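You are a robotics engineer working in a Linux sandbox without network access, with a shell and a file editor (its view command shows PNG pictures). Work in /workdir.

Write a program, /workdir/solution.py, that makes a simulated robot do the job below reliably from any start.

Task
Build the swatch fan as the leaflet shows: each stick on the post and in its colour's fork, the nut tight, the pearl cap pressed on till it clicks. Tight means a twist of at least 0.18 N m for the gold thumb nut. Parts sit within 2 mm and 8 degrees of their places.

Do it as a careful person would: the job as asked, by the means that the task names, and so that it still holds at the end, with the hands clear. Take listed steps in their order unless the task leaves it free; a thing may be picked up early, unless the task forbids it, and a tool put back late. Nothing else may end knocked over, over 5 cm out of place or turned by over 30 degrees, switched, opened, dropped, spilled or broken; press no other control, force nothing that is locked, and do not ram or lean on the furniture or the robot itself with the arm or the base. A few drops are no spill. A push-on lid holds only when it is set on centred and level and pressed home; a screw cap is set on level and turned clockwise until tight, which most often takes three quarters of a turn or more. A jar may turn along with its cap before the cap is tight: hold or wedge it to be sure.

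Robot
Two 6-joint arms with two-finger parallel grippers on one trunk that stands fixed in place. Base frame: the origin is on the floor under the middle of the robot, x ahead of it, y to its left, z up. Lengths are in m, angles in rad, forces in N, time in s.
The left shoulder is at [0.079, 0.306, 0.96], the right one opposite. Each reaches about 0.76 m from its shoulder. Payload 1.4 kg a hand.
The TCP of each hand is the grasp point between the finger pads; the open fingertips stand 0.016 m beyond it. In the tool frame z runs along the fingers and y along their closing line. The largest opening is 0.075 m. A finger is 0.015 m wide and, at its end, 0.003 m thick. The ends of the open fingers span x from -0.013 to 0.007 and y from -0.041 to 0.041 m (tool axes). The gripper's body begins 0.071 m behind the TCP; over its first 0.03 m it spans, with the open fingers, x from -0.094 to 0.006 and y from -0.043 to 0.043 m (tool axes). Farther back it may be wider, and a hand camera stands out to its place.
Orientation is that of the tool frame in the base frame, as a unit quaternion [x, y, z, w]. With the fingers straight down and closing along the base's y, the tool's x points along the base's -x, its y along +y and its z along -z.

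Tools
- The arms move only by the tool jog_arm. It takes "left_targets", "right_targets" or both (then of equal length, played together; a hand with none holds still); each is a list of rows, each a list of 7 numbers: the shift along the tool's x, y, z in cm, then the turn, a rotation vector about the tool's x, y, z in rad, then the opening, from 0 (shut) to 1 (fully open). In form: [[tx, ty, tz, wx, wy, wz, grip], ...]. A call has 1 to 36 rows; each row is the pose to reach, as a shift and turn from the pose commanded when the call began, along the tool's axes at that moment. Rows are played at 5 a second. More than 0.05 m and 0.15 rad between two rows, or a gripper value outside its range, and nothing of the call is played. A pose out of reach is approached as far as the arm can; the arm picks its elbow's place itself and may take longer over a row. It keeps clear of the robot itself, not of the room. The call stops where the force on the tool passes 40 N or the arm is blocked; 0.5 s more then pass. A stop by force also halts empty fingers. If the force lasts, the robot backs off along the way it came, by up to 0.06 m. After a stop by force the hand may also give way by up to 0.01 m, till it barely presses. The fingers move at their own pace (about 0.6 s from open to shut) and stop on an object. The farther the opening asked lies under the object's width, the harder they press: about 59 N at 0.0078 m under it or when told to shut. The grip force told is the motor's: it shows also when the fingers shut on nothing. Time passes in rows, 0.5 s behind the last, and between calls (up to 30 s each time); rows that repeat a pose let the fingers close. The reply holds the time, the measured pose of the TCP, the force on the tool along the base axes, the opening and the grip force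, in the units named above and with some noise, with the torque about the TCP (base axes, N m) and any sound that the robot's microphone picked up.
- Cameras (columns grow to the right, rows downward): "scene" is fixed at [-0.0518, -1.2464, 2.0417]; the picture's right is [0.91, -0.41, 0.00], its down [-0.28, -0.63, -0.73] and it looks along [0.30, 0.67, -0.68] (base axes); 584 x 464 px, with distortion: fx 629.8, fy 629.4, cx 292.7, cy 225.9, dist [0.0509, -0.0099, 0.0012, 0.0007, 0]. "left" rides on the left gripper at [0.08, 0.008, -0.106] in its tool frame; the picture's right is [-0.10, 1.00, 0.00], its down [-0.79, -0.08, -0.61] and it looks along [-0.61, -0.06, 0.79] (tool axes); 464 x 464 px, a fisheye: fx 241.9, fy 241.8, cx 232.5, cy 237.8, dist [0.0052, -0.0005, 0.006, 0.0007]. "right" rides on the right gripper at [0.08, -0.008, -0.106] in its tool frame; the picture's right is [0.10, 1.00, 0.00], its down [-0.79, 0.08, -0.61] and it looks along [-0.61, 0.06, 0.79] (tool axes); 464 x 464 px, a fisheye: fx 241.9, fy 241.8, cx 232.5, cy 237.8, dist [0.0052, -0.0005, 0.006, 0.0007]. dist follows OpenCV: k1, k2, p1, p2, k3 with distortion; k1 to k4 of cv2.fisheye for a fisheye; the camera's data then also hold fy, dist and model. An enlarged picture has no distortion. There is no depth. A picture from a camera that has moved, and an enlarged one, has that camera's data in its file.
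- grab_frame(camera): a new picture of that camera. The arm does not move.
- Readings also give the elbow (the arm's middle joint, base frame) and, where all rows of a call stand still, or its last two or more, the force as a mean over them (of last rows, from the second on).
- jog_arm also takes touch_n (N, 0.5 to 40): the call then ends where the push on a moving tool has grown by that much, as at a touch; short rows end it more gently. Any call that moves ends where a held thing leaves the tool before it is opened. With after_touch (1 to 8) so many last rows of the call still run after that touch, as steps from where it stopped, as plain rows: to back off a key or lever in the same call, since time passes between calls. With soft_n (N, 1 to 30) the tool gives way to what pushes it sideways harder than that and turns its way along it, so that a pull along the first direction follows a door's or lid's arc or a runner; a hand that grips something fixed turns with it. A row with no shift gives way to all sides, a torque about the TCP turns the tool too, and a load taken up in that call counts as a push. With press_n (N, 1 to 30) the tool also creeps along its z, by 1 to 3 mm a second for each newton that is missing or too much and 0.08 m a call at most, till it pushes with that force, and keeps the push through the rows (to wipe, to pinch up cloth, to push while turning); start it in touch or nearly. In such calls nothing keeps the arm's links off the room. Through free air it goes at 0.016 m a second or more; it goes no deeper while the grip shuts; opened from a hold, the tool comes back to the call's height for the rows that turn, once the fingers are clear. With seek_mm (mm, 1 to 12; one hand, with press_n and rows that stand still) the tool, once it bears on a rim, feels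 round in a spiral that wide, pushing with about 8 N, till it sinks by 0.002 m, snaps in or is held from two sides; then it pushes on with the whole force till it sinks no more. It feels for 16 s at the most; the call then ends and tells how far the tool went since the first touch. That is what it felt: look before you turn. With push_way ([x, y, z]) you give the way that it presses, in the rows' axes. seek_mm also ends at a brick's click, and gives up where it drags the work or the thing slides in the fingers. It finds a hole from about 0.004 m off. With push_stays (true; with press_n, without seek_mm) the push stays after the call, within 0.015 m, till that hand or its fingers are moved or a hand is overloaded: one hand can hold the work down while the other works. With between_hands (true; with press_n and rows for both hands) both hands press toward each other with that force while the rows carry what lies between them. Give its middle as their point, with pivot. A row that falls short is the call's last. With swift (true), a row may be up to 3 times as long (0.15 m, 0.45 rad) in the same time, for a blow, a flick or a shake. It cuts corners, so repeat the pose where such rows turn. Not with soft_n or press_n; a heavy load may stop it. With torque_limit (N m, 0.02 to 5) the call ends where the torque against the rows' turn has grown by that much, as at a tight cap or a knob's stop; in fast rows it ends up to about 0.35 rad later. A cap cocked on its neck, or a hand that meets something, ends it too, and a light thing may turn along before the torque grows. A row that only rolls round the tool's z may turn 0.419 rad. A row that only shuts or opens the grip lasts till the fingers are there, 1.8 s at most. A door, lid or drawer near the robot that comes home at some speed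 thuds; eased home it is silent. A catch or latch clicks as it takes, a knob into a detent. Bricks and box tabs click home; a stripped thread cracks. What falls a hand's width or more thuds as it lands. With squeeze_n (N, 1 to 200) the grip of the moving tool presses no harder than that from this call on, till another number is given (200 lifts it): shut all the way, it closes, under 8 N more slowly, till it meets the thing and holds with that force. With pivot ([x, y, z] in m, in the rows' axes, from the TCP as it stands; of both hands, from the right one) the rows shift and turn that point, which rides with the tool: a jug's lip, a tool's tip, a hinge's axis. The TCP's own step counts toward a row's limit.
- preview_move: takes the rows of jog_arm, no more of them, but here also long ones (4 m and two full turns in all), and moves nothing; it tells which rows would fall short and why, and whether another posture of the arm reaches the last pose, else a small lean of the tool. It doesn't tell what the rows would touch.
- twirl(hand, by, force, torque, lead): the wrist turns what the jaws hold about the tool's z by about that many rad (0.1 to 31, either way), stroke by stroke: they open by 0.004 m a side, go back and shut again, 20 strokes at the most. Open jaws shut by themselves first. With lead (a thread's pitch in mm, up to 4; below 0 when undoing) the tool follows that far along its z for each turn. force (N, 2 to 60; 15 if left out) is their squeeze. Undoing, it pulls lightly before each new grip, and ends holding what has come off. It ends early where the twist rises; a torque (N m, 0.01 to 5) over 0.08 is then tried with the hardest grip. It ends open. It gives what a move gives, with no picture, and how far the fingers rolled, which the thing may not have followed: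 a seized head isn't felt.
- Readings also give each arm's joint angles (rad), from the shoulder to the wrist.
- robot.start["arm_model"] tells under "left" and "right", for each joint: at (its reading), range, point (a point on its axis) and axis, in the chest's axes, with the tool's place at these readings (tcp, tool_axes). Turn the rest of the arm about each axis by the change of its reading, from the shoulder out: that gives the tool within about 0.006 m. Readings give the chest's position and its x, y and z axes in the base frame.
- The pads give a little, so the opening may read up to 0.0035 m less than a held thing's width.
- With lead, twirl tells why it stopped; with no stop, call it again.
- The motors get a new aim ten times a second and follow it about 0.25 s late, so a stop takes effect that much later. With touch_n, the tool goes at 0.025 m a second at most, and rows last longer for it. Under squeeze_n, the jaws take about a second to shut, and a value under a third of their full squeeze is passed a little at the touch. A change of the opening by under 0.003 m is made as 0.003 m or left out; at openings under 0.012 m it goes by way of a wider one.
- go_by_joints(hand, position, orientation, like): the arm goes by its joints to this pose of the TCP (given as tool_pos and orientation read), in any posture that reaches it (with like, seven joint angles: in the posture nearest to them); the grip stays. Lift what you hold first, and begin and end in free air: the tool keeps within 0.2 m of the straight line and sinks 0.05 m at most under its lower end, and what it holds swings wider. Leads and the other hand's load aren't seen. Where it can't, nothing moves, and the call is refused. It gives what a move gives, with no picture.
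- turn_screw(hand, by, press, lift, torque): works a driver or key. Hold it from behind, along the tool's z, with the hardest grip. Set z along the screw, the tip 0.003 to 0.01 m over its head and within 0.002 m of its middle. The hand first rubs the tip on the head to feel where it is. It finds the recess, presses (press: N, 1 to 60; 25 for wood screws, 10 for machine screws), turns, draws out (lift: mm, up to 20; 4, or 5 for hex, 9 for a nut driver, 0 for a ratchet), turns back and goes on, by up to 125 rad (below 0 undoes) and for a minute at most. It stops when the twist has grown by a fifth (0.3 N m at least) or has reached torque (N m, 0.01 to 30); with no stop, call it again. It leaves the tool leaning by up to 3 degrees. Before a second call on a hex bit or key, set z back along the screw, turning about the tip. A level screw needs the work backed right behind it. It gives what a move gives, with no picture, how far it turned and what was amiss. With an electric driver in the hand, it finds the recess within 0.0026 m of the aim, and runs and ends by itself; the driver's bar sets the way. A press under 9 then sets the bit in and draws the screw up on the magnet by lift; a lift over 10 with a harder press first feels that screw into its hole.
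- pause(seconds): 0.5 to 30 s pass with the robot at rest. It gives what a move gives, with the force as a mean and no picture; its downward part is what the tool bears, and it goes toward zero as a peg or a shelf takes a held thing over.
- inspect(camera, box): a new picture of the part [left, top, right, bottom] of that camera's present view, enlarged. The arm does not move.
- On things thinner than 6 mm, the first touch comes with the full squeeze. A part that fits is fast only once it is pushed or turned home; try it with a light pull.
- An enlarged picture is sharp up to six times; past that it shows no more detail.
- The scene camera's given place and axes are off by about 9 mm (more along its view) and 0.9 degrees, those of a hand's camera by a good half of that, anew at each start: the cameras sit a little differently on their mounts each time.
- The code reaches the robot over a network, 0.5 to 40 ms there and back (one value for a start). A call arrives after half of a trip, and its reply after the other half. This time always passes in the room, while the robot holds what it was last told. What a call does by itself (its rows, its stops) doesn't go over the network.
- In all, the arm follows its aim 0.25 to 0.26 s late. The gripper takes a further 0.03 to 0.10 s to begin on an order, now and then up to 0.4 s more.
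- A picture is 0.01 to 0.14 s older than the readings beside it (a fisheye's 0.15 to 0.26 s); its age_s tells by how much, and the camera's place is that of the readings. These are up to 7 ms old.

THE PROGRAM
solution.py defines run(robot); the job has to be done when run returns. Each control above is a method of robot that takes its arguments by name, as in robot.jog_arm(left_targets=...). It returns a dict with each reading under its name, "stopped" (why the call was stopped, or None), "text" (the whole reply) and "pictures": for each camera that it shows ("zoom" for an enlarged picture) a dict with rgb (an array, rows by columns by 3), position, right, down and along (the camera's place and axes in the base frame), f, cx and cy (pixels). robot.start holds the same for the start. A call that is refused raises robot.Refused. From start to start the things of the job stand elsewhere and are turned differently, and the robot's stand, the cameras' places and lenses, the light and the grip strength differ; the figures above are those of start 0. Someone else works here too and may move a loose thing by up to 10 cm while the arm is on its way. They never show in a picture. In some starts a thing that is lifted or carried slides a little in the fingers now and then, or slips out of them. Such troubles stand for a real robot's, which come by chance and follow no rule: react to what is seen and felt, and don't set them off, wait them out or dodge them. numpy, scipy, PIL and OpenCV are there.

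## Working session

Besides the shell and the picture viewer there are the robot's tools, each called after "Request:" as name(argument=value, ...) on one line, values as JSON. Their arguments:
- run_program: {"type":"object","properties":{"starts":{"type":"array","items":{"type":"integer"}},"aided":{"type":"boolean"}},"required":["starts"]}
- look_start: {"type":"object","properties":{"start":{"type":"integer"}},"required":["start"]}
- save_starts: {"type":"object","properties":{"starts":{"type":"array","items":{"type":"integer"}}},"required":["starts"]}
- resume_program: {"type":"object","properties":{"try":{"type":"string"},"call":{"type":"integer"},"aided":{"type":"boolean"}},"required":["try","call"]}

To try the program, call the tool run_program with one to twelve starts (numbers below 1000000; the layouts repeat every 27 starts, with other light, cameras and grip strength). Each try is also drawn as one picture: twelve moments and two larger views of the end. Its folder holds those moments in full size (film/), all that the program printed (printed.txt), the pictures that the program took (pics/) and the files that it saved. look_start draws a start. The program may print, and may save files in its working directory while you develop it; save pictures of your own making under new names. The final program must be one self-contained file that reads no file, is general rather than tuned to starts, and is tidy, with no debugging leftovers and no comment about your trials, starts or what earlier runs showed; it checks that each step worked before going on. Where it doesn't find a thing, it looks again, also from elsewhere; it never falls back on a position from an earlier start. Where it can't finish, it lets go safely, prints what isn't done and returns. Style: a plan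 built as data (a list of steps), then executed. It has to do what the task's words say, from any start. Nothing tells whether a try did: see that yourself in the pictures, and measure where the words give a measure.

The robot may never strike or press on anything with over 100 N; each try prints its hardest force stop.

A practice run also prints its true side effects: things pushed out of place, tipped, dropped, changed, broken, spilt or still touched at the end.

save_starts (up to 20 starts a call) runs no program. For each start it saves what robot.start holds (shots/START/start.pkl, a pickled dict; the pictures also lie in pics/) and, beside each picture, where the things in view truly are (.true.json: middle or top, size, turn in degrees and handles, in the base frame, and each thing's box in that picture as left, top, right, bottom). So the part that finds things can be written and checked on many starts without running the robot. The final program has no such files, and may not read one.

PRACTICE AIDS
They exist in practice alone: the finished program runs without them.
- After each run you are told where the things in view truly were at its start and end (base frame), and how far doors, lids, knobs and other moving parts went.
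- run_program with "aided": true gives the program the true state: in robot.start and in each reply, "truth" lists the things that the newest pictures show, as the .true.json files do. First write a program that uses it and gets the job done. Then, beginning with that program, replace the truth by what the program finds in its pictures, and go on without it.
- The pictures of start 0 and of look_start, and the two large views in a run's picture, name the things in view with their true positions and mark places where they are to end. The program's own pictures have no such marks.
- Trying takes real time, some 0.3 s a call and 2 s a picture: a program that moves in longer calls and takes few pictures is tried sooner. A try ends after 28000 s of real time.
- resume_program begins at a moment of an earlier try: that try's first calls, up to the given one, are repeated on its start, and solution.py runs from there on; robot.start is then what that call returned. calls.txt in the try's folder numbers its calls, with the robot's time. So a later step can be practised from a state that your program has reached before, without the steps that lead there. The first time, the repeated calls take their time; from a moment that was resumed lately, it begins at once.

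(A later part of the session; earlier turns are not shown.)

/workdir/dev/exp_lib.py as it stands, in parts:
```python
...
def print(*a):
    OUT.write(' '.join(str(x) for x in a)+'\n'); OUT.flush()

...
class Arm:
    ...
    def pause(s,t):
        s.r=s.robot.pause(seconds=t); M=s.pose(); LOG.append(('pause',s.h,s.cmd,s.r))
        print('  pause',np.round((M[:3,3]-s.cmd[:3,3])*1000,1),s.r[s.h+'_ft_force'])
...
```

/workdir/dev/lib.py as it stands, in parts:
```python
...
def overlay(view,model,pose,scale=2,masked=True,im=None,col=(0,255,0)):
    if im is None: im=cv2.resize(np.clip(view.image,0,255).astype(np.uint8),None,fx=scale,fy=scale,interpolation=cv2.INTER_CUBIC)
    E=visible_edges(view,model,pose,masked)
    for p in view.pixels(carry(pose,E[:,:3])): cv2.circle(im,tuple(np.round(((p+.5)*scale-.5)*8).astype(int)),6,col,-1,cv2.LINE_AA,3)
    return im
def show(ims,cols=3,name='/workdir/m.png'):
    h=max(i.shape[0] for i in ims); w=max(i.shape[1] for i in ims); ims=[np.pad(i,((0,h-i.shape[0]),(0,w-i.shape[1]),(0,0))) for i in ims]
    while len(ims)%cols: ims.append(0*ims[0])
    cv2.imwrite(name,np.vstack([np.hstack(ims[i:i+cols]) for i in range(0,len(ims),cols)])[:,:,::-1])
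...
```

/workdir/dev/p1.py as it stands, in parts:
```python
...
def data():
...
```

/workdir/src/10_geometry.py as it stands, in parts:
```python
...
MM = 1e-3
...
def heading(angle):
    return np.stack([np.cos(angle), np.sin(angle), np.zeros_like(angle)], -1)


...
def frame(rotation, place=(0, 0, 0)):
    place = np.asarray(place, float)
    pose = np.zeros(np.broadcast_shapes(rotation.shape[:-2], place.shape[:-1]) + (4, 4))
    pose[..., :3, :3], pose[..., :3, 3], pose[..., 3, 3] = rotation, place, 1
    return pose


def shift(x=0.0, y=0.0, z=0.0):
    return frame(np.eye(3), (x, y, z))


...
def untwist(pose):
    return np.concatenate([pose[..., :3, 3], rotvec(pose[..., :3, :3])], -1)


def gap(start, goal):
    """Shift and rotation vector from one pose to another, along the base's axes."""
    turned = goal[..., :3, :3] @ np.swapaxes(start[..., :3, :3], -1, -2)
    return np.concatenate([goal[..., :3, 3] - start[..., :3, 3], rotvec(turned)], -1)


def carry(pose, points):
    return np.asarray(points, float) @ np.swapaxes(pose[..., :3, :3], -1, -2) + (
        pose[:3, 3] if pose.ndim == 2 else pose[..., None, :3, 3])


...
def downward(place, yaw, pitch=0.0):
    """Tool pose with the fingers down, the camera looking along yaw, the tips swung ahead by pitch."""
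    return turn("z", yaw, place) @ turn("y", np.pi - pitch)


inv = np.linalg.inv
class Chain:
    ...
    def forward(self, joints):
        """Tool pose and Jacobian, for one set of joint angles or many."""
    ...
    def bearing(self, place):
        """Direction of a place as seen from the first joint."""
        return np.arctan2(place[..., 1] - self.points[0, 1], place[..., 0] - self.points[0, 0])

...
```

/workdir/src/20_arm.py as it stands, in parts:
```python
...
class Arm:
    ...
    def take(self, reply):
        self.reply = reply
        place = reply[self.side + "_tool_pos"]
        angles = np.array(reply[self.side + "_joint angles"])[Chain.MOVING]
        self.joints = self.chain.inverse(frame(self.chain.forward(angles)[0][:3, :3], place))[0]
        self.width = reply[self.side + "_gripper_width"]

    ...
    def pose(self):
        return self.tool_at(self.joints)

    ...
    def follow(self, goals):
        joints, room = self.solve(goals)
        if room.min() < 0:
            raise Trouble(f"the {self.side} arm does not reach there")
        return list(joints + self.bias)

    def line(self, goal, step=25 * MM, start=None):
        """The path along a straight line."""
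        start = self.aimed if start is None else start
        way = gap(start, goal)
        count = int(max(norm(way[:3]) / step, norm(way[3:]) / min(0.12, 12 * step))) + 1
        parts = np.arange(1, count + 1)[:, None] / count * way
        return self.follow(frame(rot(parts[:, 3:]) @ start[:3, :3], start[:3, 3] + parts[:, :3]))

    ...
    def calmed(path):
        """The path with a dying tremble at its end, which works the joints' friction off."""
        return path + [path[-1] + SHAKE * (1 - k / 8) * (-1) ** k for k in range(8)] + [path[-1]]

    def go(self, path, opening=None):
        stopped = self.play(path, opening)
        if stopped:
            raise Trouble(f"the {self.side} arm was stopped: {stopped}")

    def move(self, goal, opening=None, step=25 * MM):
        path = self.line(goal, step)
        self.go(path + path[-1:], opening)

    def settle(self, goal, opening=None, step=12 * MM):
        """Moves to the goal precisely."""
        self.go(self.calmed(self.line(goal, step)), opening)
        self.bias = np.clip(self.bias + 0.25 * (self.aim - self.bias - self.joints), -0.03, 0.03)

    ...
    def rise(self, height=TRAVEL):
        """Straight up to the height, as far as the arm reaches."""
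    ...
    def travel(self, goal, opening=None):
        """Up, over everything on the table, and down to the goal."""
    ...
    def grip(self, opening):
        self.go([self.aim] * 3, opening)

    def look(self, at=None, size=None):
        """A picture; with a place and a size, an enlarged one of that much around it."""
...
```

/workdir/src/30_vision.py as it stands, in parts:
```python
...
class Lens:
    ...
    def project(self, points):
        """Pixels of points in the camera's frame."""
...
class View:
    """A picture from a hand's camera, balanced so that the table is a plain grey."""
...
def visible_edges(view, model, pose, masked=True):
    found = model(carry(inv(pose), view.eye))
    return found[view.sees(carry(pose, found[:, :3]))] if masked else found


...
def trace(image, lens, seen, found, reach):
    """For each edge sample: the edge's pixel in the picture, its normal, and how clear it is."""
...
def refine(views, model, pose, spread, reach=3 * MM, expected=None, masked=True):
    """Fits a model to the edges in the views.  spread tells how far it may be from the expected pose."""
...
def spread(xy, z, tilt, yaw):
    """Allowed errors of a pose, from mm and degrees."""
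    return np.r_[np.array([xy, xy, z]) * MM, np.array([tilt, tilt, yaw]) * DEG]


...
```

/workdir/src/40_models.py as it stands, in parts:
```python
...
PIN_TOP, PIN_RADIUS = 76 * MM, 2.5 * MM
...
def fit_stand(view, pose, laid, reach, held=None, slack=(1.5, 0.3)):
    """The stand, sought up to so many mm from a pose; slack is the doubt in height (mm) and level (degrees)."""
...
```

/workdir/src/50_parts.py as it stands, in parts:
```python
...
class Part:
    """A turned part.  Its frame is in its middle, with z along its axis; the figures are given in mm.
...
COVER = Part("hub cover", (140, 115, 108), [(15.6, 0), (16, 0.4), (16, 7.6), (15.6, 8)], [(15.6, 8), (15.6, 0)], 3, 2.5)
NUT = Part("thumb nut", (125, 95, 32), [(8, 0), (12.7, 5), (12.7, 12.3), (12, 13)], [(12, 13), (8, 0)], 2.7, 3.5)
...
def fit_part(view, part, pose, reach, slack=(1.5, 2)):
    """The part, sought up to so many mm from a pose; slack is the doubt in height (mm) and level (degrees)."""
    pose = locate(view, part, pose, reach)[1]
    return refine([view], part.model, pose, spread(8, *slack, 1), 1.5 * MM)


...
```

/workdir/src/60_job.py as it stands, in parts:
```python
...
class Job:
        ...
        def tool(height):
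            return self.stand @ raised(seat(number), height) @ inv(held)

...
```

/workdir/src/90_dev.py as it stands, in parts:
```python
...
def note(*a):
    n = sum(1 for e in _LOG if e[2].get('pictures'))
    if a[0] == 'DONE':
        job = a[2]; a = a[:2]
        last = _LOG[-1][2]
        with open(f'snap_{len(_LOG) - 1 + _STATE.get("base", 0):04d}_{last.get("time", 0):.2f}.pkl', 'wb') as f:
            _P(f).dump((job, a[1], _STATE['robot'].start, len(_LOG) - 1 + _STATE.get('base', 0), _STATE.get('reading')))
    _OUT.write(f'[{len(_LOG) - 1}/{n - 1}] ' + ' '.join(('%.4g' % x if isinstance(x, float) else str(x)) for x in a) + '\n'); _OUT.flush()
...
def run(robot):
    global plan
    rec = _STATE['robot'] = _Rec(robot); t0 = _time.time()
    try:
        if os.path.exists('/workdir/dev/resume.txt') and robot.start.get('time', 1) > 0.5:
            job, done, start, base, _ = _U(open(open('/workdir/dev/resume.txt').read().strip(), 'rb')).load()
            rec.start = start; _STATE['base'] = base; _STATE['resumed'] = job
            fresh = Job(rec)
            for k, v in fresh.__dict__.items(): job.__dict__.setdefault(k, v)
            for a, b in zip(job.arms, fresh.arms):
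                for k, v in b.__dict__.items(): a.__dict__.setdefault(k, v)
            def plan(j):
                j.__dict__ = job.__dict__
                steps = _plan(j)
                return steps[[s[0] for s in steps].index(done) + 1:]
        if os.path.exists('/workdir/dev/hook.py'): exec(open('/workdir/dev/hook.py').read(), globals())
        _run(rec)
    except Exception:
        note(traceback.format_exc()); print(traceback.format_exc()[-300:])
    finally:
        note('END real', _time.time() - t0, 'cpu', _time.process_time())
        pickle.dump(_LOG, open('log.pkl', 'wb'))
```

View /workdir/m.png

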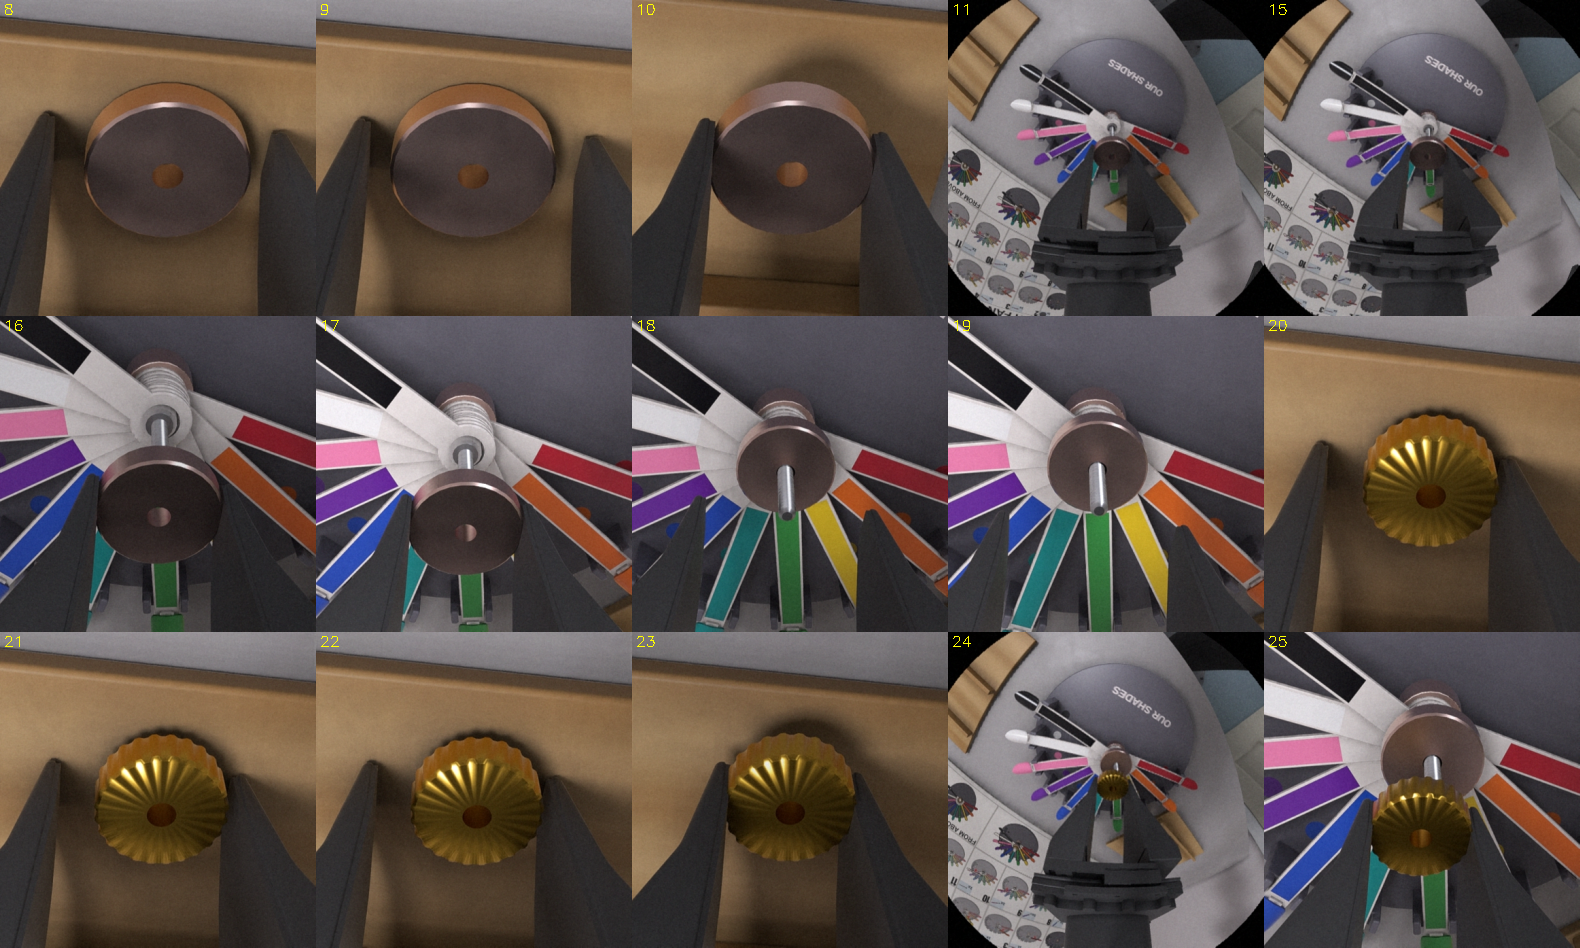

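```bash
cd /workdir; cat > tools/calls.py <<'E'
import sys,pickle,numpy as np
from scipy.spatial.transform import Rotation as R
np.set_printoptions(precision=1,suppress=True,linewidth=220)
L=pickle.load(open(f'/workdir/runs/{sys.argv[1]}/log.pkl','rb')); a,b=int(sys.argv[2]),int(sys.argv[3]); side=sys.argv[4] if len(sys.argv)>4 else 'right'
for i,(n,kw,r) in enumerate(L):
    if not a<=i<=b or side+'_tool_pos' not in r: continue
    k={x:(round(y,3) if isinstance(y,float) else y) for x,y in kw.items() if 'targets' not in x and x not in('hand','position','orientation','like')}; rows=kw.get(side+'_targets')
    M=R.from_quat(r[side+'_orientation']).as_matrix()
    print(i,n[:5],k or '',rows and (len(rows),np.array(rows[-1])*[10,10,10,57.3,57.3,57.3,75]),'pos',np.array(r[side+'_tool_pos'])*1e3,'yaw %.1f'%np.degrees(np.arctan2(-M[1,0],-M[0,0])),'z',np.degrees(M[:2,2]),'F',r[side+'_ft_force'],'Tz',r[side+'_wrist_torque'][2],'w %.1f'%(r[side+'_gripper_width']*1e3),'t',r['time'],r.get('stopped') or '')
E
python3 tools/calls.py 015_start6 24 62; python3 - <<'E'
import pickle
L=pickle.load(open('/workdir/runs/015_start6/log.pkl','rb'))
print(L[36][2]['text'])
for i in (35,37,39,41,58,61): print(i,[(t['name'],t['centre'],t['tilt']) for t in L[i][2].get('truth',{}).get('things',[]) if t['name'] in('hub cover','gold thumb nut')] if isinstance(L[i][2].get('truth'),dict) else [(t['name'],t['centre'],t['tilt']) for t in L[i][2].get('truth',[]) if t['name'] in('hub cover','gold thumb nut')])
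E
grep -n "go_by_joints" dev/*.py runs/00*/solution.py | head
```

```text
25 jog_a  (3, array([ -0.1,  -1.9, -62.5,   0. ,   0. ,  -0. ,   0. ])) pos [ 374.2 -202.5  848.1] yaw -2.2 z [-0.3 -1.8] F [-1.2, 0.7, -0.9] Tz -0.01 w 30.9 t 586.5 
26 jog_a  (8, array([ -0.2, 200.2, -10.5,  -0.1,  -1.2, -43.4,   0. ])) pos [383.   -0.3 856.3] yaw 41.1 z [ 1.4 -0.7] F [-2.0, -1.8, -0.4] Tz -0.03 w 30.9 t 588.6 
27 jog_a  (10, array([-0., -0.,  0.,  0., -0.,  0.,  0.])) pos [382.3  -2.3 853. ] yaw 41.3 z [ 0.9 -1.6] F [1.2, 0.6, -0.5] Tz 0.01 w 30.9 t 591.2 
30 jog_a  (12, array([-1.2,  2. , 16.8, -0. , -0.1, -0.2,  0. ])) pos [382.1   0.1 836.3] yaw 41.5 z [ 0.8 -1.2] F [0.4, -0.4, -0.6] Tz 0.0 w 30.9 t 594.5 
33 jog_a  (10, array([-0.2, -0.3, -0.5,  0.1, -0.1,  0. ,  0. ])) pos [384.3   0.7 839.8] yaw 41.5 z [ 1.5 -1.1] F [0.4, -0.4, -1.0] Tz -0.02 w 30.9 t 597.3 
36 jog_a {'press_n': 8, 'seek_mm': 3} (3, array([-0.,  0.,  0., -0., -0., -0.,  0.])) pos [385.4  -0.  834. ] yaw 41.0 z [ 1.8 -0.2] F [-2.1, -2.4, 8.6] Tz -0.04 w 30.9 t 615.2 
38 jog_a  (3, array([ 0.,  0., -0., -0.,  0., -0., 45.])) pos [384.7   0.4 835.4] yaw 41.1 z [ 1.8 -0.2] F [0.4, 0.3, 0.1] Tz 0.01 w 44.9 t 617.0 
40 jog_a  (2, array([ -0.4,  -0.8, -37.8,   0. ,   0. ,  -0. ,  45. ])) pos [386.3  -1.4 845. ] yaw 41.6 z [ 1.2 -1.3] F [0.2, 0.4, -0.2] Tz -0.02 w 44.9 t 618.0 
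42 jog_a  (13, array([ 184.6, -190.5,   74.7,    0.9,    2.6,   43.1,   35.4])) pos [ 377.2 -267.2  779.3] yaw -1.6 z [-0.5 -2.9] F [0.1, 0.0, 0.5] Tz -0.02 w 35.7 t 621.3 
43 jog_a  (12, array([-0.1,  0.9, 30.4, -0. , -0. ,  0. , 35.4])) pos [ 378.  -266.7  762.3] yaw -1.5 z [-0.9 -2.4] F [0.6, 1.0, 10.3] Tz -0.01 w 35.7 t 624.2 
45 jog_a  (10, array([ 2.6,  1.7, -1.7, -0.2, -0.2,  0.2, 35.4])) pos [ 377.5 -265.9  762.5] yaw -1.7 z [-0.1 -2.3] F [0.1, -0.2, 10.1] Tz -0.02 w 35.7 t 626.9 
47 jog_a  (10, array([ 2.5,  0.8, -1.7, -0.1,  0.1,  0.1, 35.4])) pos [ 377.2 -265.4  762.8] yaw -1.9 z [ 0.2 -2.5] F [-1.3, -0.6, 8.4] Tz 0.01 w 35.7 t 629.5 
49 jog_a  (3, array([ 0., -0.,  0., -0., -0., -0.,  0.])) pos [ 377.1 -264.8  762.6] yaw -1.9 z [ 0.2 -2.2] F [-0.7, 0.3, 8.2] Tz -0.01 w 24.8 t 630.9 
50 jog_a  (5, array([  0.2,  -0.7, -25. ,   0. ,   0. ,  -0. ,   0. ])) pos [ 371.5 -265.7  771.9] yaw -2.0 z [-0.7 -2.3] F [1.7, 0.2, -2.0] Tz -0.01 w 24.8 t 632.5 
52 jog_a  (3, array([  0.5,  -1.6, -58.9,   0. ,   0. ,  -0. ,   0. ])) pos [ 371.  -265.5  829.9] yaw -1.9 z [-1.1 -2.3] F [-1.0, -0.1, -1.0] Tz 0.0 w 24.8 t 633.8 
53 jog_a  (11, array([ -4.7, 266.9,  -9.9,  -0.2,  -1.3, -43.6,   0. ])) pos [389.4   0.6 835.9] yaw 41.2 z [ 1.1 -2. ] F [-0.5, -1.0, 0.5] Tz -0.01 w 24.8 t 636.5 
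54 jog_a  (10, array([ 0.,  0., -0.,  0.,  0., -0.,  0.])) pos [388.    1.9 835.8] yaw 41.5 z [ 1.1 -2. ] F [0.2, -0.8, 1.0] Tz -0.01 w 24.8 t 639.0 
57 jog_a  (12, array([-0.7,  2.8, 14.2, -0.1, -0.2, -0.2,  0. ])) pos [387.7   2.7 835.2] yaw 41.8 z [ 1.7 -1.5] F [-0.7, -0.8, 5.6] Tz 0.01 w 24.8 t 642.4 
60 jog_a  (10, array([-0.4,  1.4,  0.9, -0.1,  0.1, -0. ,  0. ])) pos [387.5   3.1 835.2] yaw 41.9 z [ 1.8 -1.8] F [1.1, -0.3, 5.6] Tz -0.01 w 24.8 t 645.3 
time: 615.2
left_tool_pos: [0.2856, 0.417, 0.929]
left_orientation: [-0.138, 0.99, -0.016, 0.031]
left_ft_force: [0.3, 0.1, -0.1]
left_mean force: [0.11, -0.03, -0.12]
left_wrist_torque: [0.04, 0.0, -0.01]
left_gripper_width: 0.0167
left_finger_force: 0.1
left_joint angles: [-0.476, 0.072, 0.0, 1.946, 1.075, 1.52, -0.197]
left_elbow: [0.0942, 0.3181, 1.2231]
right_tool_pos: [0.3854, -0.0, 0.834]
right_orientation: [-0.35, 0.937, -0.007, 0.014]
right_ft_force: [-2.1, -2.4, 8.6]
right_mean force: [-0.2, -0.18, 7.99]
right_wrist_torque: [0.01, 0.0, -0.04]
right_gripper_width: 0.0309
right_finger_force: 50.3
right_joint angles: [0.75, 0.937, 0.0, 1.035, 1.148, 1.593, 0.035]
right_elbow: [0.2301, -0.1411, 1.116]
right joints allow a turn about the tool's z of: [2.094, -2.094]
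the right tool went since the first touch: [0.0001, 0.0001, 0.0]
chest position: [-0.0002, -0.0001, 0.9599]
chest axes: [[1.0, 0.0, 0.0001], [0.0, 1.0, 0.0], [-0.0001, 0.0, 1.0]]
35 [('hub cover', [0.385, -0.003, 0.824], 1), ('gold thumb nut', [0.374, -0.264, 0.754], 0)]
37 [('hub cover', [0.385, -0.003, 0.82], 1), ('gold thumb nut', [0.374, -0.264, 0.754], 0)]
39 [('hub cover', [0.383, -0.004, 0.788], 0), ('gold thumb nut', [0.374, -0.264, 0.754], 0)]
41 [('hub cover', [0.383, -0.004, 0.788], 0), ('gold thumb nut', [0.374, -0.264, 0.754], 0)]
58 [('hub cover', [0.383, -0.004, 0.788], 0), ('gold thumb nut', [0.387, -0.005, 0.823], 1)]
61 [('hub cover', [0.383, -0.004, 0.788], 0), ('gold thumb nut', [0.387, -0.005, 0.823], 2)]
```

```bash
cd /workdir; sed -n '1,3p;335,340p' runs/015_start6/calls.txt; tail -3 runs/015_start6/calls.txt; ls runs/015_start6 | grep snap; python3 - <<'E'
s=open('/workdir/dev/hook.py').read()
s=s[:s.index('def plan(j)')]
open('/workdir/dev/hooklib.py','w').write(s)
E
cat > dev/hook.py <<'E'
exec(open('/workdir/dev/hooklib.py').read(),globals())
def lagtest(job):
    arm=job.arms[1]; arm.travel(downward(job.stand[:3,3]+(0,0,.13),arm.chain.bearing(job.stand[:3,3])))
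    base=arm.aim.copy(); note('bias',arm.bias*1e3)
    def to(a,n=2):
        q=arm.joints; arm.go(list(np.linspace(arm.aim,a,n+1)[1:])+[a]); note('  aim',(a-base)*1e3,'moved',(arm.joints-q)*1e3,'lag',(arm.aim-arm.joints)*1e3)
    d=np.array([1,1,-1,0,0,0.])
    for x in (.025,.026,.027,.029,.02,.015,.01,.005,0,-.005,-.01,-.015,-.02,-.021,-.022): to(base+x*d)
    q=arm.joints; arm.take(job.robot.pause(seconds=3)); note('pause',(arm.joints-q)*1e3)
    for x in (-.015,-.01,-.005,0,.005,.01,.011): to(base+x*d)
    P=arm.chain.forward(arm.aim)[0]
    for k in range(2):
        like=list(arm.reply['right_joint angles'])
        arm.take(job.robot.go_by_joints(hand='right',position=P[:3,3].tolist(),orientation=Rotation.from_matrix(P[:3,:3]).as_quat().tolist(),like=like)); note('gbj lag',(arm.aim-arm.joints)*1e3,arm.reply['time'])
        for x in (.03,-.02,.011): to(base+x*d)
def plan(j):
    j.__dict__=_STATE['resumed'].__dict__
    return [('lag',lagtest,j)]
E
ls runs/015_start6/snap_0360* > dev/resume.txt; sed -i 's#^#/workdir/#' dev/resume.txt; cat dev/resume.txt
```

```text
1 1.6 s jog_arm
2 1.6 s inspect
3 3.9 s jog_arm
335 547.0 s jog_arm
336 547.0 s grab_frame
337 548.0 s jog_arm
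338 552.6 s jog_arm
339 554.9 s jog_arm
340 555.0 s grab_frame
398 645.6 s inspect
399 646.4 s jog_arm
400 650.4 s jog_arm
snap_0351_0.00.pkl
snap_0360_0.00.pkl
snap_0371_0.00.pkl
snap_0377_0.00.pkl
snap_0387_0.00.pkl
snap_0398_0.00.pkl
/workdir/runs/015_start6/snap_0360_0.00.pkl
```

Request:
resume_program(try="015_start6", call=360, aided=true)

```text
start 6: the program ran to its end; ended at 630 s after 34 calls; force stops 0; side effects: sf cover is still touched; picture: runs/016_start6/film.png
truly, at the start (base frame, m): swatch fan stand middle [0.412, -0.019, 0.778], turned -104.0 degrees; red swatch stick middle [0.442, 0.196, 0.762], turned -91.0 degrees; orange swatch stick middle [0.469, -0.268, 0.762], turned -92.0 degrees; yellow swatch stick middle [0.443, 0.276, 0.762], turned -91.0 degrees; green swatch stick middle [0.47, -0.228, 0.762], turned -92.0 degrees; teal swatch stick middle [0.442, 0.156, 0.762], turned -91.0 degrees; blue swatch stick middle [0.466, -0.347, 0.762], turned -92.0 degrees; purple swatch stick middle [0.444, 0.316, 0.762], turned -91.0 degrees; pink swatch stick middle [0.467, -0.307, 0.762], turned -92.0 degrees; white swatch stick middle [0.471, -0.188, 0.762], turned -92.0 degrees; black swatch stick middle [0.443, 0.236, 0.762], turned -91.0 degrees; hub cover middle [0.376, -0.204, 0.752], turned -92.0 degrees; gold thumb nut middle [0.374, -0.264, 0.754], turned -92.0 degrees; pearl cap middle [0.372, -0.324, 0.757], turned -92.0 degrees; stick board middle [0.451, 0.236, 0.75], turned -91.0 degrees; black powder jar middle [0.546, -0.54, 0.761], turned -90.0 degrees
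truly, at the end (base frame, m): swatch fan stand middle [0.383, -0.004, 0.778], turned -72.0 degrees; red swatch stick middle [0.357, 0.046, 0.764], turned 27.0 degrees; orange swatch stick middle [0.378, 0.053, 0.766], turned 5.0 degrees; yellow swatch stick middle [0.4, 0.051, 0.768], turned -17.0 degrees; green swatch stick middle [0.419, 0.041, 0.77], turned -38.0 degrees; teal swatch stick middle [0.433, 0.023, 0.772], turned -61.0 degrees; blue swatch stick middle [0.44, 0.004, 0.774], turned -83.0 degrees; purple swatch stick middle [0.438, -0.019, 0.776], turned -105.0 degrees; pink swatch stick middle [0.429, -0.039, 0.778], turned -127.0 degrees; white swatch stick middle [0.412, -0.053, 0.78], turned -149.0 degrees; black swatch stick middle [0.392, -0.06, 0.782], turned -171.0 degrees; hub cover middle [0.272, -0.424, 0.916], turned -109.0 degrees; gold thumb nut middle [0.374, -0.264, 0.754], turned -92.0 degrees; pearl cap middle [0.372, -0.324, 0.757], turned -92.0 degrees; nut and stick board middle [0.452, -0.267, 0.75], turned -92.0 degrees; stick board middle [0.451, 0.236, 0.75], turned -91.0 degrees
```

```bash
cd /workdir; cat runs/016_start6/out.txt
```

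```text
[2/0] bias [ 0.61  1.51 -1.74  1.43  0.65 -0.3 ]
[3/0]   aim [ 25.  25. -25.   0.   0.   0.] moved [ 24.34  32.03 -38.01   9.99   4.     0.34] lag [ 1.38  9.01 -9.83 10.55  1.69 -2.16]
[4/0]   aim [ 26.  26. -26.   0.   0.   0.] moved [ 0.15  0.44 -0.82  0.38  0.    0.15] lag [  2.23   9.57 -10.01  10.17   1.69  -2.31]
[5/0]   aim [ 27.  27. -27.   0.   0.   0.] moved [0. 0. 0. 0. 0. 0.] lag [  3.23  10.57 -11.01  10.17   1.69  -2.31]
[6/0]   aim [ 29.  29. -29.   0.   0.   0.] moved [ 1.48  1.35 -0.12 -1.24 -0.   -0.52] lag [  3.75  11.22 -12.89  11.42   1.69  -1.79]
[7/0]   aim [ 20.  20. -20.   0.   0.   0.] moved [-5.06 -0.94  3.44  0.5  -0.   -2.06] lag [-0.19  3.16 -7.32 10.92  1.69  0.27]
[8/0]   aim [ 15.  15. -15.   0.   0.   0.] moved [-2.04  2.08 -1.75  2.66  0.   -2.04] lag [-3.15 -3.93 -0.58  8.26  1.69  2.31]
[9/0]   aim [ 10.  10. -10.   0.   0.   0.] moved [-6.74 -2.89  9.12  1.78 -0.    4.26] lag [-1.4  -6.03 -4.7   6.47  1.69 -1.95]
[10/0]   aim [ 5.  5. -5.  0.  0.  0.] moved [-4.88 -0.74  0.11  4.63 -0.    0.12] lag [ -1.52 -10.29   0.19   1.84   1.69  -2.07]
[11/0]   aim [0. 0. 0. 0. 0. 0.] moved [-5.82 -4.23  0.94  0.27  0.01 -2.82] lag [ -0.7  -11.06   4.25   1.58   1.69   0.75]
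[12/0]   aim [-5. -5.  5.  0.  0.  0.] moved [-5.06 -6.5   7.02  0.52 -0.01  2.94] lag [-0.65 -9.55  2.23  1.06  1.69 -2.19]
[13/0]   aim [-10. -10.  10.   0.   0.   0.] moved [-3.36 -4.42  7.48  1.94  0.   -0.36] lag [ -2.29 -10.13  -0.24  -0.87   1.69  -1.83]
[14/0]   aim [-15. -15.  15.   0.   0.   0.] moved [-7.03 -5.31  2.93 -4.62  0.   -0.03] lag [-0.26 -9.82  1.83  3.75  1.69 -1.8 ]
[15/0]   aim [-20. -20.  20.   0.   0.   0.] moved [-3.8  -3.39  2.69 -1.32  0.   -0.8 ] lag [ -1.45 -11.44   4.14   5.07   1.69  -1.  ]
[16/0]   aim [-21. -21.  21.   0.   0.   0.] moved [-0.   -0.02 -0.36  0.38  0.   -0.  ] lag [ -2.45 -12.42   5.5    4.69   1.69  -1.  ]
[17/0]   aim [-22. -22.  22.   0.   0.   0.] moved [-1.01 -4.78  3.97  2.84 -0.   -1.01] lag [-2.44 -8.64  2.54  1.85  1.69  0.02]
[18/0] pause [-0.15 -0.4   0.74 -0.34  0.   -0.15]
[19/0]   aim [-15. -15.  15.   0.   0.   0.] moved [ 2.75  0.38 -1.1   0.71  0.    1.75] lag [ 1.96 -1.61 -4.11  1.48  1.69 -1.58]
[20/0]   aim [-10. -10.  10.   0.   0.   0.] moved [ 3.4   0.78 -6.61 -1.19 -0.   -4.6 ] lag [ 3.56  2.6  -2.49  2.67  1.69  3.02]
[21/0]   aim [-5. -5.  5.  0.  0.  0.] moved [ 5.55 -0.69  2.84 -2.14  0.    2.55] lag [  3.01   8.29 -10.34   4.8    1.69   0.47]
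[22/0]   aim [0. 0. 0. 0. 0. 0.] moved [ 3.94  5.12 -8.71  0.61  0.   -1.06] lag [ 4.07  8.17 -6.63  4.19  1.69  1.52]
[23/0]   aim [ 5.  5. -5.  0.  0.  0.] moved [ 5.66  2.89 -3.32  0.43 -0.    1.66] lag [ 3.41 10.28 -8.31  3.76  1.69 -0.13]
[24/0]   aim [ 10.  10. -10.   0.   0.   0.] moved [ 5.71  5.92 -5.17  0.27  0.    2.71] lag [ 2.7   9.37 -8.14  3.49  1.69 -2.84]
[25/0]   aim [ 11.  11. -11.   0.   0.   0.] moved [ 1.5   3.34 -4.23  2.87 -0.   -0.5 ] lag [ 2.21  7.02 -4.91  0.62  1.69 -2.34]
[26/0] gbj lag [ 2.34  7.16 -6.18  2.76  1.69 -2.2 ] 618
[27/0]   aim [ 30.  30. -30.   0.   0.   0.] moved [ 17.49  21.87 -22.99   1.13   0.    -1.51] lag [ 3.85  4.28 -2.19  1.63  1.69 -0.69]
[28/0]   aim [-20. -20.  20.   0.   0.   0.] moved [-44.09 -36.95  51.66  -2.74  -0.    -3.09] lag [-2.07 -8.76 -3.85  4.37  1.69  2.39]
[29/0]   aim [ 11.  11. -11.   0.   0.   0.] moved [ 25.38  20.5  -39.89   2.43   0.01   3.38] lag [ 3.55  1.74  5.04  1.93  1.68 -0.99]
[30/0] gbj lag [ 3.55  1.74  5.04  1.93  1.68 -0.99] 622.2
[31/0]   aim [ 30.  30. -30.   0.   0.   0.] moved [19.63  9.74 -2.7  -1.07 -0.01 -3.37] lag [  2.92  11.   -11.25   3.01   1.69   2.38]
[32/0]   aim [-20. -20.  20.   0.   0.   0.] moved [-47.51 -29.1   39.47   5.62   0.01  -0.51] lag [ 0.43 -9.9  -0.72 -2.62  1.68  2.89]
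[33/0]   aim [ 11.  11. -11.   0.   0.   0.] moved [ 28.09  12.3  -22.09  -7.2   -0.01   2.09] lag [ 3.34  8.81 -9.62  4.58  1.69  0.8 ]
[33/0] DONE lag
[34/0] END real 92.06 cpu 0.8404
```

```bash
cd /workdir; cat >> dev/hooklib.py <<'E'
def tool_on(job,part,h,dx=0,dy=0,yaw=0.):
    arm=job.arms[1]
    return downward(job.stand[:3,3]+(dx,dy,PIN_TOP+h+part.height/2),arm.chain.bearing(job.stand[:3,3])+yaw)@shift(*-job.held[:3,3])
def where(job,part):
    arm=job.arms[1]; return (carry(arm.pose,job.held[:3,3])-job.stand[:3,3]-(0,0,PIN_TOP+part.height/2))*1e3
def spiral(arm,goal,R,turns=3,per=9):
    k=np.arange(1,turns*per+1); off=(R*k/k[-1])[:,None]*heading(k*2*np.pi/per)
    return arm.follow(frame(goal[:3,:3],goal[:3,3]+off))
def trials(job,part,modes,offs):
    arm=job.arms[1]; arm.travel(tool_on(job,part,.012)); arm.settle(tool_on(job,part,.008)); v=arm.look(); job.stand=fit_stand(v,job.stand,10,5).pose
    for mode in modes:
        for dx,dy in offs:
            arm.settle(tool_on(job,part,.006,dx*MM,dy*MM)); w0=where(job,part)
            g=tool_on(job,part,-mode[1]*MM,dx*MM,dy*MM)
            if mode[0]=='A': arm.go(arm.calmed(arm.line(g,3*MM)))
            else: p=arm.line(g,3*MM); arm.go(p+spiral(arm,g,mode[2]*MM)+p[-1:]*2)
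            note(mode,(dx,dy),'hover',w0,'end',where(job,part),arm.reply['right_ft_force'])
            arm.move(tool_on(job,part,.012,*(where(job,part)[:2]*MM)),step=5*MM)
        v=arm.look(); st=fit_stand(v,job.stand,10,5).pose; note('stand',gap(job.stand,st)*1e3); job.stand=st
        z=arm.look(carry(arm.pose,job.held[:3,3]),.06); f=fit_part(z,part,z.tool@job.held,3,(1,1)); note('in hand',untwist(inv(z.tool@job.held)@f.pose)*[1e3,1e3,1e3,57,57,57])
E
cat > dev/hook.py <<'E'
exec(open('/workdir/dev/hooklib.py').read(),globals())
def plan(j):
    j.__dict__=_STATE['resumed'].__dict__
    return [('t',trials,j,COVER,[('A',7),('B',6,5),('B',9,7)],[(0,0),(1.5,0),(0,1.5),(-1.5,0),(0,-1.5),(2,2),(-2,-2)])]
E
```

```text
(no output)
```

Request:
resume_program(try="015_start6", call=360, aided=true)

```text
start 6: the program ran to its end; ended at 811 s after 75 calls; force stops 0; side effects: sf cover is still touched; picture: runs/017_start6/film.png
truly, at the start (base frame, m): swatch fan stand middle [0.412, -0.019, 0.778], turned -104.0 degrees; red swatch stick middle [0.442, 0.196, 0.762], turned -91.0 degrees; orange swatch stick middle [0.469, -0.268, 0.762], turned -92.0 degrees; yellow swatch stick middle [0.443, 0.276, 0.762], turned -91.0 degrees; green swatch stick middle [0.47, -0.228, 0.762], turned -92.0 degrees; teal swatch stick middle [0.442, 0.156, 0.762], turned -91.0 degrees; blue swatch stick middle [0.466, -0.347, 0.762], turned -92.0 degrees; purple swatch stick middle [0.444, 0.316, 0.762], turned -91.0 degrees; pink swatch stick middle [0.467, -0.307, 0.762], turned -92.0 degrees; white swatch stick middle [0.471, -0.188, 0.762], turned -92.0 degrees; black swatch stick middle [0.443, 0.236, 0.762], turned -91.0 degrees; hub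 cover middle [0.376, -0.204, 0.752], turned -92.0 degrees; gold thumb nut middle [0.374, -0.264, 0.754], turned -92.0 degrees; pearl cap middle [0.372, -0.324, 0.757], turned -92.0 degrees; stick board middle [0.451, 0.236, 0.75], turned -91.0 degrees; black powder jar middle [0.546, -0.54, 0.761], turned -90.0 degrees
truly, at the end (base frame, m): swatch fan stand middle [0.383, -0.004, 0.778], turned -72.0 degrees; red swatch stick middle [0.357, 0.046, 0.764], turned 27.0 degrees; orange swatch stick middle [0.378, 0.053, 0.766], turned 5.0 degrees; yellow swatch stick middle [0.4, 0.051, 0.768], turned -17.0 degrees; green swatch stick middle [0.419, 0.041, 0.77], turned -38.0 degrees; teal swatch stick middle [0.433, 0.023, 0.772], turned -61.0 degrees; blue swatch stick middle [0.44, 0.004, 0.774], turned -83.0 degrees; purple swatch stick middle [0.438, -0.019, 0.776], turned -105.0 degrees; pink swatch stick middle [0.429, -0.039, 0.778], turned -127.0 degrees; white swatch stick middle [0.412, -0.053, 0.78], turned -149.0 degrees; black swatch stick middle [0.392, -0.06, 0.782], turned -171.0 degrees; hub cover middle [0.271, -0.425, 0.916], turned -109.0 degrees; gold thumb nut middle [0.374, -0.264, 0.754], turned -92.0 degrees; pearl cap middle [0.372, -0.324, 0.757], turned -92.0 degrees; nut and stick board middle [0.452, -0.267, 0.75], turned -92.0 degrees; stick board middle [0.451, 0.236, 0.75], turned -91.0 degrees
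```

```bash
cd /workdir; cat runs/017_start6/out.txt
```

```text
[6/1] ('A', 7) (0, 0) hover [-0.82 -0.4   5.33] end [ 0.21 -0.66 -6.56] [-0.3, -0.3, -0.2]
[9/1] ('A', 7) (1.5, 0) hover [2.48 0.26 7.34] end [ 2.31  0.03 -0.41] [0.4, 0.6, 1.2]
[12/1] ('A', 7) (0, 1.5) hover [0.02 0.99 5.48] end [ 0.59  1.1  -0.49] [-1.0, -0.5, 1.9]
[15/1] ('A', 7) (-1.5, 0) hover [-1.33  0.52  5.13] end [-1.97 -0.26 -0.43] [-0.7, 0.1, 2.5]
[18/1] ('A', 7) (0, -1.5) hover [-1.13 -1.92  5.14] end [ 0.83 -1.64 -7.24] [-1.9, -1.5, -0.5]
[21/1] ('A', 7) (2, 2) hover [2.02 0.84 4.15] end [ 2.84  2.12 -0.47] [0.0, 0.9, 2.1]
[24/1] ('A', 7) (-2, -2) hover [-2.22 -1.83  6.77] end [-1.54 -1.54 -0.6 ] [-0.6, -0.9, 1.4]
[26/2] stand [-0.22 -0.24  0.28 -0.54  0.3  -0.35]
[27/3] in hand [ 0.13 -0.09  0.3   0.08 -0.1   0.  ]
[29/3] ('B', 6, 5) (0, 0) hover [ 1.07 -0.14  6.92] end [-0.29 -0.46 -8.23] [0.9, 1.2, -0.2]
[32/3] ('B', 6, 5) (1.5, 0) hover [ 1.73 -0.71  5.12] end [ 3.65  1.92 -1.02] [-1.1, -0.7, 2.4]
[35/3] ('B', 6, 5) (0, 1.5) hover [0.62 0.97 5.42] end [ 1.73  3.08 -0.6 ] [0.3, 0.6, 3.1]
[38/3] ('B', 6, 5) (-1.5, 0) hover [-2.32 -0.1   4.88] end [-0.3  -0.32 -6.52] [1.5, 0.4, 0.2]
[41/3] ('B', 6, 5) (0, -1.5) hover [ 0.13 -0.85  5.94] end [ 0.33 -1.02 -6.43] [0.9, -0.4, 0.1]
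[44/3] ('B', 6, 5) (2, 2) hover [1.03 1.36 4.29] end [ 4.37  3.63 -0.67] [1.2, 0.2, 2.3]
[47/3] ('B', 6, 5) (-2, -2) hover [-1.6  -2.17  6.2 ] end [-0.14 -0.72 -5.51] [0.7, 0.4, -0.8]
[49/4] stand [-0.6   0.   -0.02  0.15 -0.03  1.05]
[50/5] in hand [-0.41 -0.02  0.09  0.    0.02  0.  ]
[52/5] ('B', 9, 7) (0, 0) hover [-0.26 -0.18  6.66] end [  0.29  -0.48 -11.7 ] [0.6, 0.9, -0.8]
[55/5] ('B', 9, 7) (1.5, 0) hover [1.94 0.27 5.22] end [ 3.95  0.5  -0.68] [0.2, -1.8, 2.9]
[58/5] ('B', 9, 7) (0, 1.5) hover [0.63 1.37 6.33] end [ 2.44  2.27 -0.58] [1.0, 0.5, 3.8]
[61/5] ('B', 9, 7) (-1.5, 0) hover [-0.8  -0.29  5.08] end [ -0.69  -0.11 -10.78] [0.6, 0.0, -0.7]
[64/5] ('B', 9, 7) (0, -1.5) hover [ 0.23 -1.13  7.68] end [  0.17  -0.41 -10.87] [0.0, 1.6, 0.6]
[67/5] ('B', 9, 7) (2, 2) hover [2.36 2.6  5.68] end [ 3.77  2.58 -0.81] [1.5, 0.1, 3.1]
[70/5] ('B', 9, 7) (-2, -2) hover [-2.63 -1.83  5.63] end [ -0.49  -0.57 -10.86] [1.0, 1.0, -0.2]
[72/6] stand [-0.05  0.17 -0.02  0.31 -0.02 -0.4 ]
[73/7] in hand [-0.06  0.08  0.28 -0.   -0.14  0.  ]
[73/7] DONE t
[75/7] END real 983.8 cpu 3.223
```

```bash
cd /workdir; cat > dev/hook.py <<'E'
exec(open('/workdir/dev/hooklib.py').read(),globals())
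def cover(job):
    arm=job.arms[1]; part=COVER
    arm.travel(tool_on(job,part,.012)); arm.settle(tool_on(job,part,.008)); v=arm.look(); job.stand=fit_stand(v,job.stand,10,5).pose
    for k in range(5):
        arm.settle(tool_on(job,part,.005,0,-.0004)); arm.go(arm.calmed(arm.line(tool_on(job,part,-.007,0,-.0004),3*MM))); note('end',where(job,part))
        if where(job,part)[2]<-3: break
    arm.settle(tool_on(job,part,-.030),step=5*MM); note('end',where(job,part),arm.reply['right_ft_force'])
    arm.move(tool_on(job,part,-.038),step=3*MM); note('end',where(job,part),arm.reply['right_ft_force'])
    arm.move(tool_on(job,part,-.031),step=3*MM)
    arm.grip(45*MM); arm.rise()
def nut(job):
    arm=job.arms[1]; part=NUT
    arm.travel(tool_on(job,part,.012)); arm.settle(tool_on(job,part,.008)); v=arm.look(); job.stand=fit_stand(v,job.stand,10,5).pose
    for dx,dy in ((0,-.4),(0,-.4),(0,-.4),(3,0)):
        arm.settle(tool_on(job,part,.005,dx*MM,dy*MM)); w=where(job,part); arm.go(arm.calmed(arm.line(tool_on(job,part,-.009,dx*MM,dy*MM),3*MM))); note('hover',w,'end',where(job,part),arm.reply['right_ft_force'])
        z=arm.look(carry(arm.pose,job.held[:3,3]),.06); note([(t['centre'],t['tilt']) for t in _LOG[-1][2]['truth'] if 'nut' in t['name'] and 'board' not in t['name']])
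    arm.settle(tool_on(job,part,.008))
def plan(j):
    j.__dict__=_STATE['resumed'].__dict__
    return [('cover',cover,j),('pickn',pick,j,NUT,0.),('nut',nut,j)]
E
```

```text
(no output)
```

Request:
resume_program(try="015_start6", call=360, aided=true)

```text
start 6: the program ran to its end; ended at 656 s after 38 calls; force stops 0; side effects: sf nut is still touched; picture: runs/018_start6/film.png
truly, at the start (base frame, m): swatch fan stand middle [0.412, -0.019, 0.778], turned -104.0 degrees; red swatch stick middle [0.442, 0.196, 0.762], turned -91.0 degrees; orange swatch stick middle [0.469, -0.268, 0.762], turned -92.0 degrees; yellow swatch stick middle [0.443, 0.276, 0.762], turned -91.0 degrees; green swatch stick middle [0.47, -0.228, 0.762], turned -92.0 degrees; teal swatch stick middle [0.442, 0.156, 0.762], turned -91.0 degrees; blue swatch stick middle [0.466, -0.347, 0.762], turned -92.0 degrees; purple swatch stick middle [0.444, 0.316, 0.762], turned -91.0 degrees; pink swatch stick middle [0.467, -0.307, 0.762], turned -92.0 degrees; white swatch stick middle [0.471, -0.188, 0.762], turned -92.0 degrees; black swatch stick middle [0.443, 0.236, 0.762], turned -91.0 degrees; hub cover middle [0.376, -0.204, 0.752], turned -92.0 degrees; gold thumb nut middle [0.374, -0.264, 0.754], turned -92.0 degrees; pearl cap middle [0.372, -0.324, 0.757], turned -92.0 degrees; stick board middle [0.451, 0.236, 0.75], turned -91.0 degrees; black powder jar middle [0.546, -0.54, 0.761], turned -90.0 degrees
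truly, at the end (base frame, m): swatch fan stand middle [0.383, -0.004, 0.778], turned -72.0 degrees; red swatch stick middle [0.357, 0.046, 0.764], turned 27.0 degrees; orange swatch stick middle [0.378, 0.053, 0.766], turned 5.0 degrees; yellow swatch stick middle [0.4, 0.051, 0.768], turned -17.0 degrees; green swatch stick middle [0.419, 0.041, 0.77], turned -38.0 degrees; teal swatch stick middle [0.433, 0.023, 0.772], turned -61.0 degrees; blue swatch stick middle [0.44, 0.004, 0.774], turned -83.0 degrees; purple swatch stick middle [0.438, -0.019, 0.776], turned -105.0 degrees; pink swatch stick middle [0.429, -0.039, 0.778], turned -127.0 degrees; white swatch stick middle [0.412, -0.053, 0.78], turned -149.0 degrees; black swatch stick middle [0.392, -0.06, 0.782], turned -171.0 degrees; hub cover middle [0.384, -0.004, 0.788], turned -48.0 degrees; gold thumb nut middle [0.272, -0.425, 0.915], turned -109.0 degrees; pearl cap middle [0.372, -0.324, 0.757], turned -92.0 degrees; stick board middle [0.451, 0.236, 0.75], turned -91.0 degrees; nut and stick board middle [0.452, -0.267, 0.75], turned -92.0 degrees
```

```bash
cd /workdir; cat runs/018_start6/out.txt; ls runs/018_start6
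```

```text
[6/1] end [-0.2  -1.27 -7.03]
[7/1] end [  0.07  -0.01 -29.88] [-0.3, 0.0, -0.1]
[8/1] end [  0.07   0.39 -32.37] [-0.7, 0.0, 2.0]
[11/1] DONE cover
[14/2] grip 0.874 [ 0.18  1.54 -1.69] [ 367.74 -259.66  756.74]
[16/3] grip 0.9092 [ 0.55  0.   -0.91] [ 367.07 -259.71  757.42]
[17/3] width 0.0248
[19/4] in hand 0.9645 [-0.24  0.18  0.42 -0.28 -0.29 -0.  ] [ 0.79  0.18 11.17]
[19/4] DONE pickn
[25/5] hover [ 0.33 -0.05  4.92] end [0.01 0.16 3.25] [-0.6, 0.3, 3.5]
[26/6] [([0.385, -0.001, 0.823], 1)]
[28/6] hover [ 0.34 -0.18  4.02] end [0.63 0.06 3.23] [-0.5, 0.6, 4.3]
[29/7] [([0.386, -0.002, 0.823], 1)]
[31/7] hover [ 0.56 -0.66  5.91] end [ 0.86 -0.79  3.22] [-0.3, -0.1, 3.3]
[32/8] [([0.386, -0.002, 0.823], 1)]
[34/8] hover [4.21 1.24 6.52] end [2.94 0.62 3.19] [0.6, 0.9, 5.3]
[35/9] [([0.388, -0.001, 0.823], 1)]
[36/9] DONE nut
[38/9] END real 271 cpu 2.074
calls.txt
film
film.png
log.pkl
out.txt
pics
printed.txt
snap_0371_605.90.pkl
snap_0379_0.00.pkl
snap_0396_651.70.pkl
solution.py
```

```bash
cd /workdir; cat >> dev/lib.py <<'E'
class _Un(pickle.Unpickler):
    def persistent_load(s,n): return None if n=='_robot' else globals()[n]
    def find_class(s,m,n): return globals()[n] if n in ('Sighting','Load','Fit') else super().find_class(m,n)
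def snap(path): return _Un(open(glob.glob('/workdir/runs/'+path)[0],'rb')).load()[0]
def views_of(run,arm):
    """All pictures of that arm in a run, as Views under the arm's calibration: {picture number: (view, truth)}"""
    out={}; n=-1
    for name,kw,r in pickle.load(open(f'/workdir/runs/{run}/log.pkl','rb')):
        if arm.side+'_tool_pos' in r: arm.take(r)
        if r.get('pictures'):
            n+=1
            if kw.get('camera')==arm.side: out[n]=(View(list(r['pictures'].values())[0],arm),{t['name']:t for t in r.get('truth',[])})
    return out
E
cat > dev/p5.py <<'E'
from lib import *
import p1
job=snap('018_start6/snap_0396*'); V=views_of('018_start6',job.arms[1])
D=[(d[2],P) for d,P in zip(p1.data(),pickle.load(open('p1.pkl','rb'))) if d[3] is NUT]+[(V[k][0],V[k][0].tool@job.held) for k in (4,6,7,8)]
def cost(part):
    c=0
    for v,P in D:
        f=refine([v],part.model,P,spread(8,8,15,1),1.2*MM)
        E=visible_edges(v,part.model,f.pose); seen=inv(v.camera)@f.pose
        t,n,cl=trace(v.image,v.lens,seen,E,3); off=((v.lens.project(carry(seen,E[:,:3]))-t)*n).sum(1)
        c+=(np.log1p((off/.6)**2)*cl).sum()/cl.sum()
    return c/len(D)
mk=lambda x:Part('c',0,[(8,0),(x[4],x[0]),(13,x[0]+x[5]),(13,13-x[5]),(x[1],13)],[(x[2],13),(8,0)],x[3],3.5)
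x=np.array([5,12.3,12.3,2.8,12.5,1.]); best=cost(mk(x)); print(best)
for st in (.3,.15,.07):
    for rep in range(2):
        for j in range(len(x)):
            for sg in(-1,1):
                y=x.copy(); y[j]+=sg*st; c=cost(mk(y))
                if c<best: best,x=c,y; break
    print('  ',x,best)
ims=[]
for part in (NUT,mk(x)):
    for k in (6,7,8,9):
        v=V[k][0]; f=refine([v],part.model,v.tool@job.held,spread(8,8,3,1),1.2*MM); print((f.pose[:3,3]-job.stand[:3,3]-(0,0,.0825))*1e3,round(f.support,2))
    ims.append(overlay(v,part.model,f.pose,1.7))
show(ims,2)
E
cd dev; python3 p5.py
```

```text
1.0226978389127963
   [ 4.4 12.6 12.3  2.8 12.8  1.3] 0.848429602001031
   [ 4.55 12.3  12.15  2.8  12.65  1.3 ] 0.8106094646498617
   [ 4.48 12.3  12.15  2.8  12.72  1.37] 0.7972044188722603
[-0.609 -0.356  4.243] 0.87
[ 0.191 -0.676  4.164] 0.93
[ 0.162 -1.547  4.433] 0.85
[2.205 0.131 4.165] 0.95
[0.196 0.677 2.573] 0.87
[0.96  0.278 2.56 ] 0.89
[ 1.047 -0.507  2.67 ] 0.88
[3.031 1.237 2.434] 0.91
```

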